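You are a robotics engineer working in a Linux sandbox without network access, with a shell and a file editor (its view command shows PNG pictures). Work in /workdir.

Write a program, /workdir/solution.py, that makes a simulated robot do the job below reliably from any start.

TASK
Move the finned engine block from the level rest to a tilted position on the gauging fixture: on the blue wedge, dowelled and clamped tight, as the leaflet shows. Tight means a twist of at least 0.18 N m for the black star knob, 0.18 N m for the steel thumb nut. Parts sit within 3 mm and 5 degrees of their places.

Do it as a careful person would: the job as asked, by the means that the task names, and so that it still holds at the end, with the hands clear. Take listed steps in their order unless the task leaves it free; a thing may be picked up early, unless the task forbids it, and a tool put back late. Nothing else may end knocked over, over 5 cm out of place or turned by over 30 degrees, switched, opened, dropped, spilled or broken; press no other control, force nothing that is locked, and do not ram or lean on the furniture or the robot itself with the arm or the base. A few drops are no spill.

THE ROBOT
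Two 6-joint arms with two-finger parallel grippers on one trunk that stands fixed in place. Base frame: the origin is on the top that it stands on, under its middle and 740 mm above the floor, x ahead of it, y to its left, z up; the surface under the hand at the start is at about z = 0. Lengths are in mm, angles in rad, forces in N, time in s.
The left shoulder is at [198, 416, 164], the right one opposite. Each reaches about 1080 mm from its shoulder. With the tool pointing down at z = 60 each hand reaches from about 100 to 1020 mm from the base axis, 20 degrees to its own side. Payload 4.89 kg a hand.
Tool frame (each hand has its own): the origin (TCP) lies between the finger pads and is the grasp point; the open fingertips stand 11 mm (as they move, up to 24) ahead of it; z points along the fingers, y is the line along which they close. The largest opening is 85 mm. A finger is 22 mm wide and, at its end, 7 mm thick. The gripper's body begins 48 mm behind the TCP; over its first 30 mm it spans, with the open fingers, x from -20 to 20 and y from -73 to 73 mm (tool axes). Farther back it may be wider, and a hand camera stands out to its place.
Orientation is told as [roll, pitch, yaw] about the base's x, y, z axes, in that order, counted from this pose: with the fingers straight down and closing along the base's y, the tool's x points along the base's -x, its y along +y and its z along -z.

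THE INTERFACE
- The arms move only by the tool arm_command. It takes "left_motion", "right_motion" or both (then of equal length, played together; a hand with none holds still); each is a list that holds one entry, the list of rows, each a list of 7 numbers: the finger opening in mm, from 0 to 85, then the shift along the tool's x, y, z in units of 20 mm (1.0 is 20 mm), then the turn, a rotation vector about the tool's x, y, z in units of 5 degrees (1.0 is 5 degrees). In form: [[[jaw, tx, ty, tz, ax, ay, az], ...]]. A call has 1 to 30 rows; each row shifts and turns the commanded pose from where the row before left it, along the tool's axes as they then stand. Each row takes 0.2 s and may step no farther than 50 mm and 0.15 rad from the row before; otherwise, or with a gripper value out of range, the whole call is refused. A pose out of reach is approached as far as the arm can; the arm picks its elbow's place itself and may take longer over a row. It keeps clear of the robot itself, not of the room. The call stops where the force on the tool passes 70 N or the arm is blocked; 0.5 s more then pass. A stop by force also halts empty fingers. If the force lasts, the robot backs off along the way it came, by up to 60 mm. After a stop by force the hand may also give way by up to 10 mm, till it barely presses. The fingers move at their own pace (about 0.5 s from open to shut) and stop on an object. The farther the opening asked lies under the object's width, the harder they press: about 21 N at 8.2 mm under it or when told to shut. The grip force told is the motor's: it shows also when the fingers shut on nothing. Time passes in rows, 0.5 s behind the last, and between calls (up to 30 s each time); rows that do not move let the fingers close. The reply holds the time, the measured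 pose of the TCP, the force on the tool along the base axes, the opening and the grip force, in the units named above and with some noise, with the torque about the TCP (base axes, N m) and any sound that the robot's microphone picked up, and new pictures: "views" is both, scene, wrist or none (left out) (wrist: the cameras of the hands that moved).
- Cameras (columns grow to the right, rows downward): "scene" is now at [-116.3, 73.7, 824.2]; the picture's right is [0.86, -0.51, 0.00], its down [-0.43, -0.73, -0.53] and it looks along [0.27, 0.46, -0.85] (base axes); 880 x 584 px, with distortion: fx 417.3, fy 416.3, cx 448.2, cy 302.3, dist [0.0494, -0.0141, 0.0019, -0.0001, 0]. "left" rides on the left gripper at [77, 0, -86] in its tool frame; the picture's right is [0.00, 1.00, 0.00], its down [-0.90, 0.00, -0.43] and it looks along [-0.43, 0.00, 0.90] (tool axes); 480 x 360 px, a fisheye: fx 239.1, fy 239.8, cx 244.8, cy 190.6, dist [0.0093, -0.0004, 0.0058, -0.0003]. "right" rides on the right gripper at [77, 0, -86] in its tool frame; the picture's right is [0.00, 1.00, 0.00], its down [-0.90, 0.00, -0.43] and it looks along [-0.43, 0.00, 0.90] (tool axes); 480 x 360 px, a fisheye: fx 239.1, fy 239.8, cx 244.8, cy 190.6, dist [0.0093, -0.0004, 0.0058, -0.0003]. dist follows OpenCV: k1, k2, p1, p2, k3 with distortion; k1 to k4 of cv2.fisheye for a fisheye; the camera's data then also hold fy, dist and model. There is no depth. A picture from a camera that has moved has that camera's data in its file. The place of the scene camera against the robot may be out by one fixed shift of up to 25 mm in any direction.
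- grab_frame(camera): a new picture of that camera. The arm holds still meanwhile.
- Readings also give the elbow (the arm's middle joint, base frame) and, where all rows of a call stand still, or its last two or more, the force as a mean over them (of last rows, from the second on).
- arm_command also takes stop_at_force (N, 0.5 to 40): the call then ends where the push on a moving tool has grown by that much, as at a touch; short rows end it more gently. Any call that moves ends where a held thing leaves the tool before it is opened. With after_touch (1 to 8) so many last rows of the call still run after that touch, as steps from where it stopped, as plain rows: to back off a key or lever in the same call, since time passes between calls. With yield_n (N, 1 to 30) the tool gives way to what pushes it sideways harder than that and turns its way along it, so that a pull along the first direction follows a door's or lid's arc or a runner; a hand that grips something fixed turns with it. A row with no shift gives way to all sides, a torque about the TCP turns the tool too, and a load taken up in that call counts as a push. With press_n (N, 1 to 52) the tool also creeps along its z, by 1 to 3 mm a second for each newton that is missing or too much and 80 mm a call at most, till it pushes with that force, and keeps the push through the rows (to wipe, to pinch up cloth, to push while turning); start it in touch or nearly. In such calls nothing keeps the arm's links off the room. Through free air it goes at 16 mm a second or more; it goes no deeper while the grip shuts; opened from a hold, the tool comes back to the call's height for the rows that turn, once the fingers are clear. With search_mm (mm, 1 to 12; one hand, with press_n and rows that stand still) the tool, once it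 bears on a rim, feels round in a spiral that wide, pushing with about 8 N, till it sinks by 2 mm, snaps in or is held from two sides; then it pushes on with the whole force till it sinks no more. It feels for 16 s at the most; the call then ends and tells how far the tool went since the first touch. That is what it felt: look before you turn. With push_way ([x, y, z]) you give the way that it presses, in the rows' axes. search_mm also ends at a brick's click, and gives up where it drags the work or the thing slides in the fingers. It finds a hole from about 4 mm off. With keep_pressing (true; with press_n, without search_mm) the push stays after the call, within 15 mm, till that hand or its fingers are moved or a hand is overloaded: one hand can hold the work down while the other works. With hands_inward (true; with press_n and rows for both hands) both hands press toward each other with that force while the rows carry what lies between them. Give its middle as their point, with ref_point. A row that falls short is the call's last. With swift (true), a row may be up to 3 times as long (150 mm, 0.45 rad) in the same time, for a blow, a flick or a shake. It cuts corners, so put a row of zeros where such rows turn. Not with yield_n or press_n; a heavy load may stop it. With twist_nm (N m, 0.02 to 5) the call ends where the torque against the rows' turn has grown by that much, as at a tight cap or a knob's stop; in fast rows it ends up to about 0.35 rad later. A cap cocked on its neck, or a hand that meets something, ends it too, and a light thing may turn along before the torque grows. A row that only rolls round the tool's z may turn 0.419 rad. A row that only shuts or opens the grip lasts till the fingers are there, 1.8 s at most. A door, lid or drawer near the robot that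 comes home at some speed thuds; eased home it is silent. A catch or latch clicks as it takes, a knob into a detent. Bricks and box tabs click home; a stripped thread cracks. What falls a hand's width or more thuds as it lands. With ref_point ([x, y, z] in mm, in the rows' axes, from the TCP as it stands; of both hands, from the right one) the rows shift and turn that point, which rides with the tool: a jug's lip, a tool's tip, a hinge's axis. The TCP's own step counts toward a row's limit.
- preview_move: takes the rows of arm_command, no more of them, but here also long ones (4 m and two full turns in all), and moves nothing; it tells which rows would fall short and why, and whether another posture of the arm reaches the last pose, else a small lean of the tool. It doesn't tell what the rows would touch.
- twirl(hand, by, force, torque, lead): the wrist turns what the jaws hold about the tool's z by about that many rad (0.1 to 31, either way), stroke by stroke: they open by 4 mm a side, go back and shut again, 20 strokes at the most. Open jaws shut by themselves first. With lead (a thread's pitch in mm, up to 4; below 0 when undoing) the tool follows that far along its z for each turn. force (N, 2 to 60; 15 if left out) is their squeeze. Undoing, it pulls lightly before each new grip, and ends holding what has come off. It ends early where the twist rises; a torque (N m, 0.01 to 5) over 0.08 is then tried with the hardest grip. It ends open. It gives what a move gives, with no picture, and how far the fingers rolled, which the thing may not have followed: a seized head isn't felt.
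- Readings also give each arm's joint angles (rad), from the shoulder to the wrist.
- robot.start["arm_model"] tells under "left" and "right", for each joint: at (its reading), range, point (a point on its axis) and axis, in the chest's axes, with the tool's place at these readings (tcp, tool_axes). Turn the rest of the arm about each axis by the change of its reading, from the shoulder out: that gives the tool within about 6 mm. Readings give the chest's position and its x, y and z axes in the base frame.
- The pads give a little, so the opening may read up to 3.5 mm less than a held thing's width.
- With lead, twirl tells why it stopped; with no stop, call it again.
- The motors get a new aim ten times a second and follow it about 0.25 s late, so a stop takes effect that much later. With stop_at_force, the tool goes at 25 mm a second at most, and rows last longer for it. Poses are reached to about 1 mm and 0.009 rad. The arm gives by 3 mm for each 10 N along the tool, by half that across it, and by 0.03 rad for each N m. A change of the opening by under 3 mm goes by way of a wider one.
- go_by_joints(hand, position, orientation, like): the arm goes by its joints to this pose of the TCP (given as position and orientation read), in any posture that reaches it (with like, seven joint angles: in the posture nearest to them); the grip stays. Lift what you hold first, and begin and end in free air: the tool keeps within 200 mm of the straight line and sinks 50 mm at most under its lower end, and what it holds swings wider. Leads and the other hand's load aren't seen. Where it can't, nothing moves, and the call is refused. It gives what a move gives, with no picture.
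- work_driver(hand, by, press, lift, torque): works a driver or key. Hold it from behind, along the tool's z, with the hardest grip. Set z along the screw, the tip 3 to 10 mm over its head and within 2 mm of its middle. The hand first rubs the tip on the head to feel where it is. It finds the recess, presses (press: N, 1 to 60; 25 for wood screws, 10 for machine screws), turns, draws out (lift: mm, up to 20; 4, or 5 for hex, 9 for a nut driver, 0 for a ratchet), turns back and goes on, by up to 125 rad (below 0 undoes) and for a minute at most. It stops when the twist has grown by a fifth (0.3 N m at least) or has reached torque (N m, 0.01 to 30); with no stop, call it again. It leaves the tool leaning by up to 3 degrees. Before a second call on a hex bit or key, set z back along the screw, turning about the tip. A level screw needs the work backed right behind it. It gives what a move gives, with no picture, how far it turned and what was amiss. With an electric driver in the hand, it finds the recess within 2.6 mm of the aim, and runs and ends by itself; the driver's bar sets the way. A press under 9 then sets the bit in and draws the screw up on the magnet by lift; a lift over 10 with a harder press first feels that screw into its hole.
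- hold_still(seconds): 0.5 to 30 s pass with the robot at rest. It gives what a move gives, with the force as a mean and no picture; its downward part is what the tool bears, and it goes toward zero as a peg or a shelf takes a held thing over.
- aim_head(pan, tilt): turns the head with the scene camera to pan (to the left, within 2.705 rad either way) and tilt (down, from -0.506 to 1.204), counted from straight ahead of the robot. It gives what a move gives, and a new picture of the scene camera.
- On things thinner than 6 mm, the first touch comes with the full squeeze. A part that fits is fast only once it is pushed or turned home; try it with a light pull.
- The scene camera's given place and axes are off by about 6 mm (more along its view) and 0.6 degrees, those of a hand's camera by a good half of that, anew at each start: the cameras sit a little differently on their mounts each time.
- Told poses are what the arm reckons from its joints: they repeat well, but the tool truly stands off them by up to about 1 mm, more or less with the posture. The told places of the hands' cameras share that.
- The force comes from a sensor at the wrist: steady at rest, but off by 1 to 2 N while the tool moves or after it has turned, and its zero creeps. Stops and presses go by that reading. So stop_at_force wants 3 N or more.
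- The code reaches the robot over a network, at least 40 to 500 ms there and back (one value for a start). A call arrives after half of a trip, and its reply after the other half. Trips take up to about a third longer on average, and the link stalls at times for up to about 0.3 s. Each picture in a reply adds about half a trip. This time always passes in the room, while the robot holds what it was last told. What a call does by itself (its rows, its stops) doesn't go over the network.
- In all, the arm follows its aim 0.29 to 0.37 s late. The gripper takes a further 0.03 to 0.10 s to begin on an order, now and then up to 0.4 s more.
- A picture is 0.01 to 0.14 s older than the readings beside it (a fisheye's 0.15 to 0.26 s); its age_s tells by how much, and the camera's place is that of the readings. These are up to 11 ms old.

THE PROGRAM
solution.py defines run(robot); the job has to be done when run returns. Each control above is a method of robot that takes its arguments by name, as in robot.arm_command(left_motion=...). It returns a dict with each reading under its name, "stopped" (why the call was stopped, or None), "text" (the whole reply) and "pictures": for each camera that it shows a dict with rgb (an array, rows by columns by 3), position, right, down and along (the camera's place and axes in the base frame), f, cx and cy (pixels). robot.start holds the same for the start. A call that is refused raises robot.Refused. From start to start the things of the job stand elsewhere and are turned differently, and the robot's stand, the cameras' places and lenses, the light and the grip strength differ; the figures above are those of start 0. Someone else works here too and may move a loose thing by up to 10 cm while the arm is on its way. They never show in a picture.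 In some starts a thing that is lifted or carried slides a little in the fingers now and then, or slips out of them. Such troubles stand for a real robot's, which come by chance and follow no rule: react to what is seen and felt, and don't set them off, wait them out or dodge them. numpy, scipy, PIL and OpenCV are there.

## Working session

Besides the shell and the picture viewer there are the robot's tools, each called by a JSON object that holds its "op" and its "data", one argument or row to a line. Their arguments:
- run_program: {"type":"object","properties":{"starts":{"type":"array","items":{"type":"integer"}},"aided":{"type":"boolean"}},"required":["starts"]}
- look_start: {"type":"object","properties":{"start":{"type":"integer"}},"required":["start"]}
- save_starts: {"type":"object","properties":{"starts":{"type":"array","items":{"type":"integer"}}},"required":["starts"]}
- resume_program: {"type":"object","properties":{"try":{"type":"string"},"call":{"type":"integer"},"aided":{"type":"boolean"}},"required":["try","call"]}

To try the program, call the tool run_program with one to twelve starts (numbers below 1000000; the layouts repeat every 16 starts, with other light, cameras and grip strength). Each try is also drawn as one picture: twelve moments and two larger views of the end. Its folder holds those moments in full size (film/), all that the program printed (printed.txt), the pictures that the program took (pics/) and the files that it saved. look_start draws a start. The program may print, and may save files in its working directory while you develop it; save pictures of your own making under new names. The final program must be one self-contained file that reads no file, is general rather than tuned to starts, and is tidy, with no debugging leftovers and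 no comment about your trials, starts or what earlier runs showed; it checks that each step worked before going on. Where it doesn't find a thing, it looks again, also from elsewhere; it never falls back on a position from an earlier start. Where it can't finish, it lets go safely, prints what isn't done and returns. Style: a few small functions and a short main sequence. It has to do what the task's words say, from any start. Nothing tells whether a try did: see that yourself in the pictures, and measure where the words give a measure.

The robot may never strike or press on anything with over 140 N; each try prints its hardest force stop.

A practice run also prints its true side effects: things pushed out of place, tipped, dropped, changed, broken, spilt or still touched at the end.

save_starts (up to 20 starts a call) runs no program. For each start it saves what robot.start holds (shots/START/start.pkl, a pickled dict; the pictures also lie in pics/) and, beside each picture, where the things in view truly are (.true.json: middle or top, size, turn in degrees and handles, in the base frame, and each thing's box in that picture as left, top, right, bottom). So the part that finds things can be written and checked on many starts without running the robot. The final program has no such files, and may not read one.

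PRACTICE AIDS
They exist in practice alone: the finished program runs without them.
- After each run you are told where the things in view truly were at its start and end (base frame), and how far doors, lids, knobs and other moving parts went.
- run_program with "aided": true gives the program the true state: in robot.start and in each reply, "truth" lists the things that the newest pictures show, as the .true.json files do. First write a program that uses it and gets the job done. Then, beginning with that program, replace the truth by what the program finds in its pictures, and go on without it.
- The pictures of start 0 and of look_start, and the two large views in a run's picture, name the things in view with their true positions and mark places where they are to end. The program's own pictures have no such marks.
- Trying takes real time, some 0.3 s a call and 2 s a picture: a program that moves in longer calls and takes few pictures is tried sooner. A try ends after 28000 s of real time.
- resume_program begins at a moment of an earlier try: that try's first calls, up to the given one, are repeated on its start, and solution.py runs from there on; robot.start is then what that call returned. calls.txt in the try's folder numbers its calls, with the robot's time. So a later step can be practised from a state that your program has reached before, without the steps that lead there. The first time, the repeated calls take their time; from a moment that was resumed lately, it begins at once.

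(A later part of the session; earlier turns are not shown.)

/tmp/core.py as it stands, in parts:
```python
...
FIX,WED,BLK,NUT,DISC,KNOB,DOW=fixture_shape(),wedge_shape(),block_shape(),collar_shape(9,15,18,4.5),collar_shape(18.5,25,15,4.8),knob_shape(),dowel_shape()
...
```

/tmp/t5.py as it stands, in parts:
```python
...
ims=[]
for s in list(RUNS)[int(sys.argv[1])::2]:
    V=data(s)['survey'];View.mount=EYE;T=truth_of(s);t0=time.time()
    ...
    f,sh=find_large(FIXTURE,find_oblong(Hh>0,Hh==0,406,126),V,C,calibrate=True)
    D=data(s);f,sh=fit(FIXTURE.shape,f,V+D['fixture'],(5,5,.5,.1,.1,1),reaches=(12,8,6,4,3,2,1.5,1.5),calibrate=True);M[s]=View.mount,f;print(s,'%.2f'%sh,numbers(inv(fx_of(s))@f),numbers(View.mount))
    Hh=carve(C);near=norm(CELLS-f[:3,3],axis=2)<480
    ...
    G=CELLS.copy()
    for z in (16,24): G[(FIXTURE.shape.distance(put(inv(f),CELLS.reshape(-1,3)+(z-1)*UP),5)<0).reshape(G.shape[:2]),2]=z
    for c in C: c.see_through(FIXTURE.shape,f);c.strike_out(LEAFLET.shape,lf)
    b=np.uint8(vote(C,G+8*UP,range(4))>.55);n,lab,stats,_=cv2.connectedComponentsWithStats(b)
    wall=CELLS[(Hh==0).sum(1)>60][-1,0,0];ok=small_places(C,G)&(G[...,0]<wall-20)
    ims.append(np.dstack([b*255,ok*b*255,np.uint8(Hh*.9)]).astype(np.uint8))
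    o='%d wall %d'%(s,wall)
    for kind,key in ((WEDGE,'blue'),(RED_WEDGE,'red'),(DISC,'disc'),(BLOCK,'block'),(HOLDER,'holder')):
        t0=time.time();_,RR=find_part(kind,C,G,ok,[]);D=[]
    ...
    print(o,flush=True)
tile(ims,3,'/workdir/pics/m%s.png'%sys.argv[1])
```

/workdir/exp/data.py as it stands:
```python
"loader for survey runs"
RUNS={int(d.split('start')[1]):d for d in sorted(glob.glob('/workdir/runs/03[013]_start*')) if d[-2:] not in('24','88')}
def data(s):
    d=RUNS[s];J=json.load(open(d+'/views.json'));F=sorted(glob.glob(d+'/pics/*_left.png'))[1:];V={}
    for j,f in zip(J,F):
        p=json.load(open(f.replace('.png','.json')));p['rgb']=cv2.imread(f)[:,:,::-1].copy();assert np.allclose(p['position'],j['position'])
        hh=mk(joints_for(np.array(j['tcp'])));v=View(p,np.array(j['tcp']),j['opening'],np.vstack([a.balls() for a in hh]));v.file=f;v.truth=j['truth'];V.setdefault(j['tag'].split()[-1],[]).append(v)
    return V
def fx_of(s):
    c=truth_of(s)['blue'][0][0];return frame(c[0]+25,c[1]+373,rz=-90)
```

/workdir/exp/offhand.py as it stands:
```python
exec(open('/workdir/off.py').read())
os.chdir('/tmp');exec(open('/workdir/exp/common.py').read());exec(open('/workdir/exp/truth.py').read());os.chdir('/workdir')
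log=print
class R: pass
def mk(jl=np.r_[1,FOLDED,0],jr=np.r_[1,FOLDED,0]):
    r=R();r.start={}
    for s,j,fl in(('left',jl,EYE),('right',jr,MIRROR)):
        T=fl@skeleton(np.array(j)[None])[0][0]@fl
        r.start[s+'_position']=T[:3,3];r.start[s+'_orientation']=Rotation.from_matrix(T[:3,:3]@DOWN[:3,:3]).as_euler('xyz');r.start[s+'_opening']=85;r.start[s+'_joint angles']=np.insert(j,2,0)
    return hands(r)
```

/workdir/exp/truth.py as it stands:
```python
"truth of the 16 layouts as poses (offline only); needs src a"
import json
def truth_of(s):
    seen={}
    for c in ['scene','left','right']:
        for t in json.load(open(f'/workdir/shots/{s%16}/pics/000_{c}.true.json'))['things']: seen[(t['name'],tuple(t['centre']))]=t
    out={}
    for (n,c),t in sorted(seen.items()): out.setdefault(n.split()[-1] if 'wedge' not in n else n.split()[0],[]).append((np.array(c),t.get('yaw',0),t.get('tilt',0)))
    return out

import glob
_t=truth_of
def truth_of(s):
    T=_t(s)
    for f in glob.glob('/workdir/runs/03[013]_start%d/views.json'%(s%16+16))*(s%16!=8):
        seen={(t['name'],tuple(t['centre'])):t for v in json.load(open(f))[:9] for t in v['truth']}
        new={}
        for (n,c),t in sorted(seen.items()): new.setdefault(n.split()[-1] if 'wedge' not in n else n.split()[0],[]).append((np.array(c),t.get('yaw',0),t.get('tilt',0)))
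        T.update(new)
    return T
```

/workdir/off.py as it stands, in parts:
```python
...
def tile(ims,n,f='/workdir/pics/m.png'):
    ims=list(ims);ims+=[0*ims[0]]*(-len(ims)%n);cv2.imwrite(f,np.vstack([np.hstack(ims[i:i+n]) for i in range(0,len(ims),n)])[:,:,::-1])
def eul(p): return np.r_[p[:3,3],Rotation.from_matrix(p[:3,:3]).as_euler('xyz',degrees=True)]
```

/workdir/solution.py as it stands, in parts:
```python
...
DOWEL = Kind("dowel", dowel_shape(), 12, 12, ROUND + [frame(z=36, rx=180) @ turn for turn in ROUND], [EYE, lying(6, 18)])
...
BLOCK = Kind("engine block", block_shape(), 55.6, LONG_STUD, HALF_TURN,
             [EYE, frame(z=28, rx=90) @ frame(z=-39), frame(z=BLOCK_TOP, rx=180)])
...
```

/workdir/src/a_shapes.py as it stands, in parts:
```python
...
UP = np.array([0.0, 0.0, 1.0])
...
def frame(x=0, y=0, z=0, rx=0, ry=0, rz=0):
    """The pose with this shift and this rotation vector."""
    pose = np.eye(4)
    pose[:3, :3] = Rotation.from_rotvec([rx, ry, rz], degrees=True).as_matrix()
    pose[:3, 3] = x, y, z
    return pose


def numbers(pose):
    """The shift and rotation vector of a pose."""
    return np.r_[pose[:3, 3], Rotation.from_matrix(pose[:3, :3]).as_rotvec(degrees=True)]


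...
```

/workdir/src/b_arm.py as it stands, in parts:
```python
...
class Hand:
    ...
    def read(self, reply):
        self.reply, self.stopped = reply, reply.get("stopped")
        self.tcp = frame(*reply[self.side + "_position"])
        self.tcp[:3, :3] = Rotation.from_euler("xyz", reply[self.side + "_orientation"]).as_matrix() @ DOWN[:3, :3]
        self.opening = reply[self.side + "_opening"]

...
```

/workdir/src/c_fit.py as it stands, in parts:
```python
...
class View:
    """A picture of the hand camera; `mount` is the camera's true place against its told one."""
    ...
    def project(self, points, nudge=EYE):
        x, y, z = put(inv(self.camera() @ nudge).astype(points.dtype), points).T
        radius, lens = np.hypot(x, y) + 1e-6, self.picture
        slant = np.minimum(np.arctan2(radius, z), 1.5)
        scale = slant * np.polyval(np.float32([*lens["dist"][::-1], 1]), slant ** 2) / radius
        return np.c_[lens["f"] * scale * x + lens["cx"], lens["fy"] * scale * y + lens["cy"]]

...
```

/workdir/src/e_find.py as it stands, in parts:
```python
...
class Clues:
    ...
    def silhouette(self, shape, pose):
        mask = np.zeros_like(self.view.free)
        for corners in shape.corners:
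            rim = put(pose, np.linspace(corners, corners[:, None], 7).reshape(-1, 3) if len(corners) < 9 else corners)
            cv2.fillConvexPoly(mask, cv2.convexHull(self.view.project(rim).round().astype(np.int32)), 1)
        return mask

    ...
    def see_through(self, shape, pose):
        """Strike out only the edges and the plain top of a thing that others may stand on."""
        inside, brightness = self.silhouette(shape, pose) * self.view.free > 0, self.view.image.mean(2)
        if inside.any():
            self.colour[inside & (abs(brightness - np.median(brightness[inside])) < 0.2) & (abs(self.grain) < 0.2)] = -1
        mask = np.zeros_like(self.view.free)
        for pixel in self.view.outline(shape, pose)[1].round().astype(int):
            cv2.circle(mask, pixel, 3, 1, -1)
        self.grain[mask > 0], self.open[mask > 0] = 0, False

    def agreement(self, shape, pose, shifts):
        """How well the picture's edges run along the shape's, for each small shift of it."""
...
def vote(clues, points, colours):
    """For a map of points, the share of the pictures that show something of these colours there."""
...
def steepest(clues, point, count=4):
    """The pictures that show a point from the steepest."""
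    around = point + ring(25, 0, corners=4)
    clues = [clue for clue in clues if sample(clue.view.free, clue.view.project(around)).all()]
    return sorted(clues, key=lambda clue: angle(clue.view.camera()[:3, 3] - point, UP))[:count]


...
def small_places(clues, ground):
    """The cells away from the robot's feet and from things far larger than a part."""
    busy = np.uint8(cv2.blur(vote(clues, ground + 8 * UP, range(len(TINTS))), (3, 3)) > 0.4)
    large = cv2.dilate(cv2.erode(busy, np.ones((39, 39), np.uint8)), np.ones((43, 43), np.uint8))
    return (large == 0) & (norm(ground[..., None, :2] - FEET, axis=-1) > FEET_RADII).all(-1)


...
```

```bash
cd /workdir; python3 - <<'E'
s=open('/tmp/t5.py').read()
s=s.replace("list(RUNS)[int(sys.argv[1])::2]","(19,20,21)")
s=s.replace("    ims.append(np.dstack","""    c,y,_=T['block'][0];bp=frame(*c[:2],c[2]-39,rz=y);bp,shb=fit(BLOCK.shape,bp,V,LEVEL);print(shb,eul(bp),[round(float(k.agreement(BLOCK.shape,bp,np.zeros((1,3)))[0]),2) for k in steepest(C,bp[:3,3])])
    i,j=((bp[:2,3]-CELLS[0,0,:2])/4).round().astype(int);print(cv2.blur(vote(C,G+25*UP,[0]),(10,10))[i,j],small_places(C,G)[i,j],G[i,j])
    for k in steepest(C,bp[:3,3])[:2]:
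        px=k.view.project(c[None])[0].astype(int);px[1]=max(px[1],60);cut=lambda im:cv2.resize(im[px[1]-60:px[1]+60,px[0]-60:px[0]+60],None,fx=2,fy=2,interpolation=0)
        ims+=[cut(k.view.picture['rgb']),cut(np.uint8(np.dstack([abs(k.grain)*255,(k.colour==0)*120,~k.open*255])))]
    continue
    ims.append(np.dstack""").replace("tile(ims,3","tile(ims,4")
open('/tmp/t5b.py','w').write(s)
E
python3 /tmp/t5b.py 0
```

```text
19 0.69 [ 1.27  1.11 -0.5  -0.04  0.01  0.03] [ 0.34 -0.08 -0.39 -0.14  0.14 -0.36]
0.7591372261997463 [280.9  690.99  23.49   0.02   0.02 142.44] [0.42, 0.42, 0.37, 0.22]
0.64966667 True [280. 692.   0.]
20 0.73 [-1.22  0.35 -0.37  0.01 -0.06 -0.07] [-0.09  3.52  3.99 -0.38  0.01 -0.07]
0.8171591798946554 [261.8  455.79  15.11  -0.    -0.02 -68.61] [0.52, 0.55, 0.49, 0.48]
0.94875 True [260. 456.   0.]
21 0.69 [ 0.11 -1.6  -0.73 -0.01 -0.11 -0.  ] [-1.04 -0.92 -1.27 -0.21 -0.1  -0.14]
0.7539488027545058 [241.72 479.7   15.39  -0.02   0.03  60.01] [0.52, 0.5, 0.53, 0.59]
0.55990475 True [240. 480.   0.]
```

View /workdir/pics/m0.png

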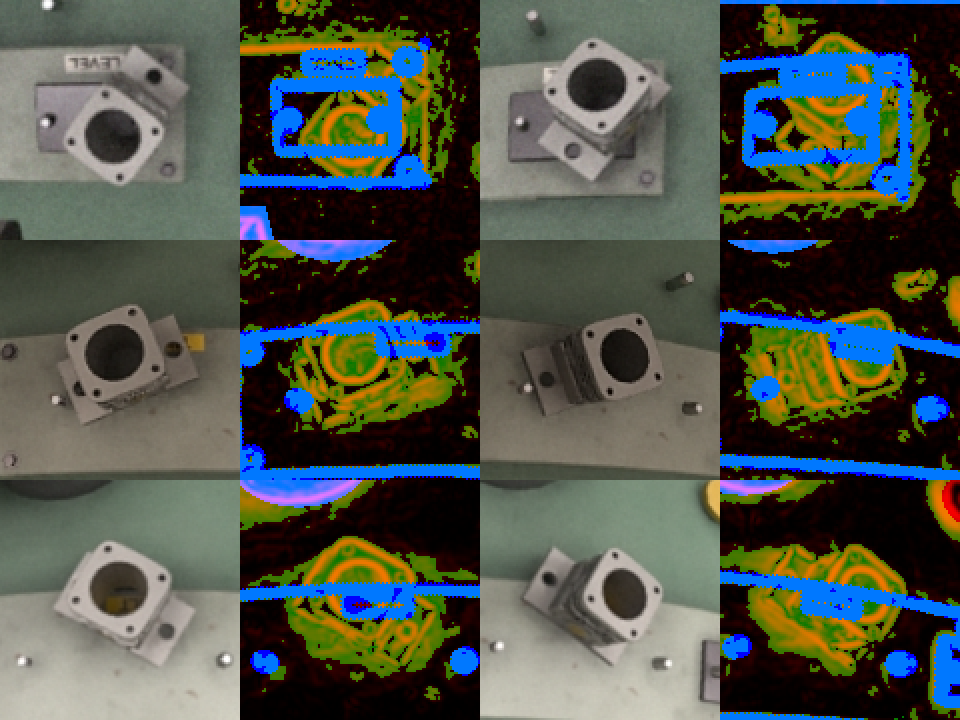

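```bash
cd /workdir; python3 - <<'E'
p='/workdir/src/e_find.py';s=open(p).read()
s=s.replace('''        inside, brightness = self.silhouette(shape, pose) * self.view.free > 0, self.view.image.mean(2)
''','''        silhouette, brightness = self.silhouette(shape, pose), self.view.image.mean(2)
        inside = silhouette * self.view.free > 0
''').replace('''        mask = np.zeros_like(self.view.free)
        for pixel in self.view.outline''','''        mask = cv2.morphologyEx(silhouette, cv2.MORPH_GRADIENT, np.ones((5, 5), np.uint8))
        for pixel in self.view.outline''')
open(p,'w').write(s)
p='/tmp/t5.py';s=open(p).read()
s=s.replace("*UP),5)<0)","*UP),5)<=0)").replace("(HOLDER,'holder'))","(HOLDER,'holder'),(NUT,'nut'),(KNOB,'knob'),(DOWEL,'dowel'),(DOWEL,'dowel'))").replace(";print(s,'%.2f'%sh,numbers(inv(fx_of(s))@f),numbers(View.mount))","").replace("<wall-20)","<wall-60)")
open(p,'w').write(s)
E
export OMP_NUM_THREADS=1 OPENBLAS_NUM_THREADS=1; python3 /tmp/t5.py 0 > /tmp/o0 2>&1 & python3 /tmp/t5.py 1 > /tmp/o1 2>&1; wait; cat /tmp/o0 /tmp/o1 | sed 's/ blue.*disc 0s/ /; s/ u1.00//g'
```

```text
16 wall 724   0.81(ok1)  block 8s 0.52(ok1 u0.98) 0.27(660,-164)  holder 1s 0.59(ok2) 0.20(440,-44)  nut 2s 0.66(ok2) 0.39(409,651)  knob 2s 0.50(ok3) 0.11(257,343)  dowel 2s 0.50(ok2) 0.45(ok1)  dowel 2s 0.45(ok1) 0.27(259,335)
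18 wall 724   0.85(ok0)  block 8s 0.53(ok2) 0.18(356,652)  holder 1s 0.58(ok2) 0.23(504,720)  nut 2s 0.63(ok1 u-1.00) 0.41(505,749)  knob 2s 0.52(ok2) 0.19(259,743)  dowel 2s 0.50(ok1) 0.28(251,745)  dowel 2s 0.41(ok2) 0.28(251,745)
20 wall 724   0.82(ok1)  block 7s 0.41(ok2) 0.20(252,480)  holder 1s 0.55(ok2) 0.23(332,792)  nut 2s 0.61(ok0) 0.35(169,625)  knob 2s 0.48(ok1) 0.16(435,-21)  dowel 2s 0.44(ok1) 0.42(ok0)  dowel 2s 0.42(ok0) 0.25(271,337)
26 wall 728   0.81(ok1)  block 9s 0.47(ok2) 0.23(600,-160)  holder 1s 0.62(ok2) 0.26(332,812)  nut 2s 0.68(ok1) 0.38(185,787)  knob 2s 0.49(ok1) 0.17(119,-317)  dowel 2s 0.34(ok2) 0.31(ok2 u0.00)  dowel 2s 0.31(ok2 u0.00) 0.24(257,335)
28 wall 724   0.82(ok1) 0.04(243,507)  block 7s 0.46(ok1 u0.00) 0.20(588,-160)  holder 1s 0.58(ok2) 0.22(440,-36)  nut 2s 0.63(ok1) 0.39(437,813)  knob 2s 0.49(ok2) 0.13(439,-23)  dowel 2s 0.50(ok1) 0.42(ok2)  dowel 2s 0.42(ok2) 0.21(303,333)
21 wall 720   0.77(ok2)  block 7s 0.46(ok1) 0.27(652,-160)  holder 1s 0.63(ok2) 0.25(436,-40)  nut 2s 0.73(ok1) 0.41(519,921)  knob 2s 0.49(ok4) 0.14(145,465)  dowel 2s 0.44(ok2) 0.41(ok3)  dowel 2s 0.41(ok3) 0.23(297,335)
17 wall 724   0.82(ok2)  block 8s 0.40(ok1 u0.00) 0.22(620,-160)  holder 1s 0.59(ok2) 0.25(440,-44)  nut 2s 0.78(ok1) 0.40(155,911)  knob 2s 0.54(ok1) 0.18(271,759)  dowel 2s 0.46(ok2) 0.35(ok3)  dowel 2s 0.35(ok3) 0.23(261,747)
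19 wall 724   0.79(ok2)  block 8s 0.32(ok4) 0.23(604,-160)  holder 1s 0.58(ok2) 0.22(440,-40)  nut 2s 0.75(ok2) 0.36(85,715)  knob 2s 0.50(ok3) 0.15(273,745)  dowel 2s 0.49(ok1) 0.44(ok2)  dowel 2s 0.44(ok2) 0.25(257,333)
22 wall 676   0.85(ok2) 0.09(101,781)  block 8s 0.38(ok1 u0.00) 0.24(432,736)  holder 1s 0.54(ok1) 0.24(280,652)  nut 2s 0.63(ok1) 0.38(301,849)  knob 2s 0.50(ok1) 0.19(265,743)  dowel 2s 0.45(ok1) 0.43(ok1)  dowel 2s 0.43(ok1) 0.27(303,403)
27 wall 720   0.78(ok1)  block 6s 0.44(ok2 u0.93) 0.27(628,-160)  holder 1s 0.55(ok2) 0.15(380,588)  nut 2s 0.74(ok2) 0.42(315,951)  knob 2s 0.51(ok2) 0.14(399,515)  dowel 2s 0.43(ok2) 0.40(ok1)  dowel 2s 0.40(ok1) 0.25(251,335)
31 wall 716   0.75(ok3) 0.11(127,241)  block 7s 0.52(ok3 u0.98) 0.23(124,480)  holder 1s 0.42(ok4) 0.18(304,412)  nut 2s 0.62(ok1) 0.37(471,485)  knob 2s 0.50(ok2) 0.15(387,-371)  dowel 2s 0.47(ok2) 0.44(ok1)  dowel 2s 0.44(ok1) 0.20(95,213)
```

```bash
cd /workdir
cp /tmp/t5.py exp/t5.py; ls -la src; sed -n '/^def small_places/,$p' src/e_find.py | head -50
```

```text
total 56
drwxr-xr-x 2 agent agent  4096 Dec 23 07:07 .
drwxr-xr-x 9 agent agent  4096 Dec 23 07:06 ..
-rw-r--r-- 1 agent agent  8381 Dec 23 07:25 a_shapes.py
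-rw-r--r-- 1 agent agent 11337 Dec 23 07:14 b_arm.py
-rw-r--r-- 1 agent agent  7767 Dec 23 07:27 c_fit.py
-rw-r--r-- 1 agent agent  3885 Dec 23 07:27 d_parts.py
-rw-r--r-- 1 agent agent  8757 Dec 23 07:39 e_find.py
def small_places(clues, ground):
    """The cells away from the robot's feet and from things far larger than a part."""
    busy = np.uint8(cv2.blur(vote(clues, ground + 8 * UP, range(len(TINTS))), (3, 3)) > 0.4)
    large = cv2.dilate(cv2.erode(busy, np.ones((39, 39), np.uint8)), np.ones((43, 43), np.uint8))
    return (large == 0) & (norm(ground[..., None, :2] - FEET, axis=-1) > FEET_RADII).all(-1)


def tilted(shape, found, clues):
    """Search on from the best level poses, for a large part that leans on something."""
    results = []
    for _, pose in found[:8]:
        middle = centre(shape, pose)
        attitudes = [wobble @ frame(*-middle) @ pose for wobble in WOBBLES]
        results += search(shape, attitudes, around(middle, 15, 3, (-6, -2, 2, 6, 10)), clues)
    return sorted(results, key=lambda one: -one[0])


def find_part(kind, clues, ground, allowed, doubted):
    """The poses that a part may have at its likeliest place, one for each way to rest; none if it is not seen."""
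    found = []
    for rest in kind.rests:
        votes = vote(clues, ground + UP * min(25, centre(kind.shape, rest)[2]), [kind.colour])
        spots = ground[allowed & (cv2.blur(votes, (int(kind.core / CELL),) * 2) > 0.55)]
        if kind.core < 20:
            spots = (spots[:, None] + around(0, 1, 2)).reshape(-1, 3)
        yaws = kind.spins if abs(rest[2, 2]) > 0.99 else range(0, 360, 15 if kind.core < 20 else 6)
        found.append(search(kind.shape, [frame(rz=yaw) @ rest for yaw in yaws], spots, clues))
    if kind.core > 20:
        found += [tilted(kind.shape, ones, clues) for ones in found[:1]]
    ranked = sorted((one for ones in found for one in ones), key=lambda one: -one[0])
    return 0, ranked
```

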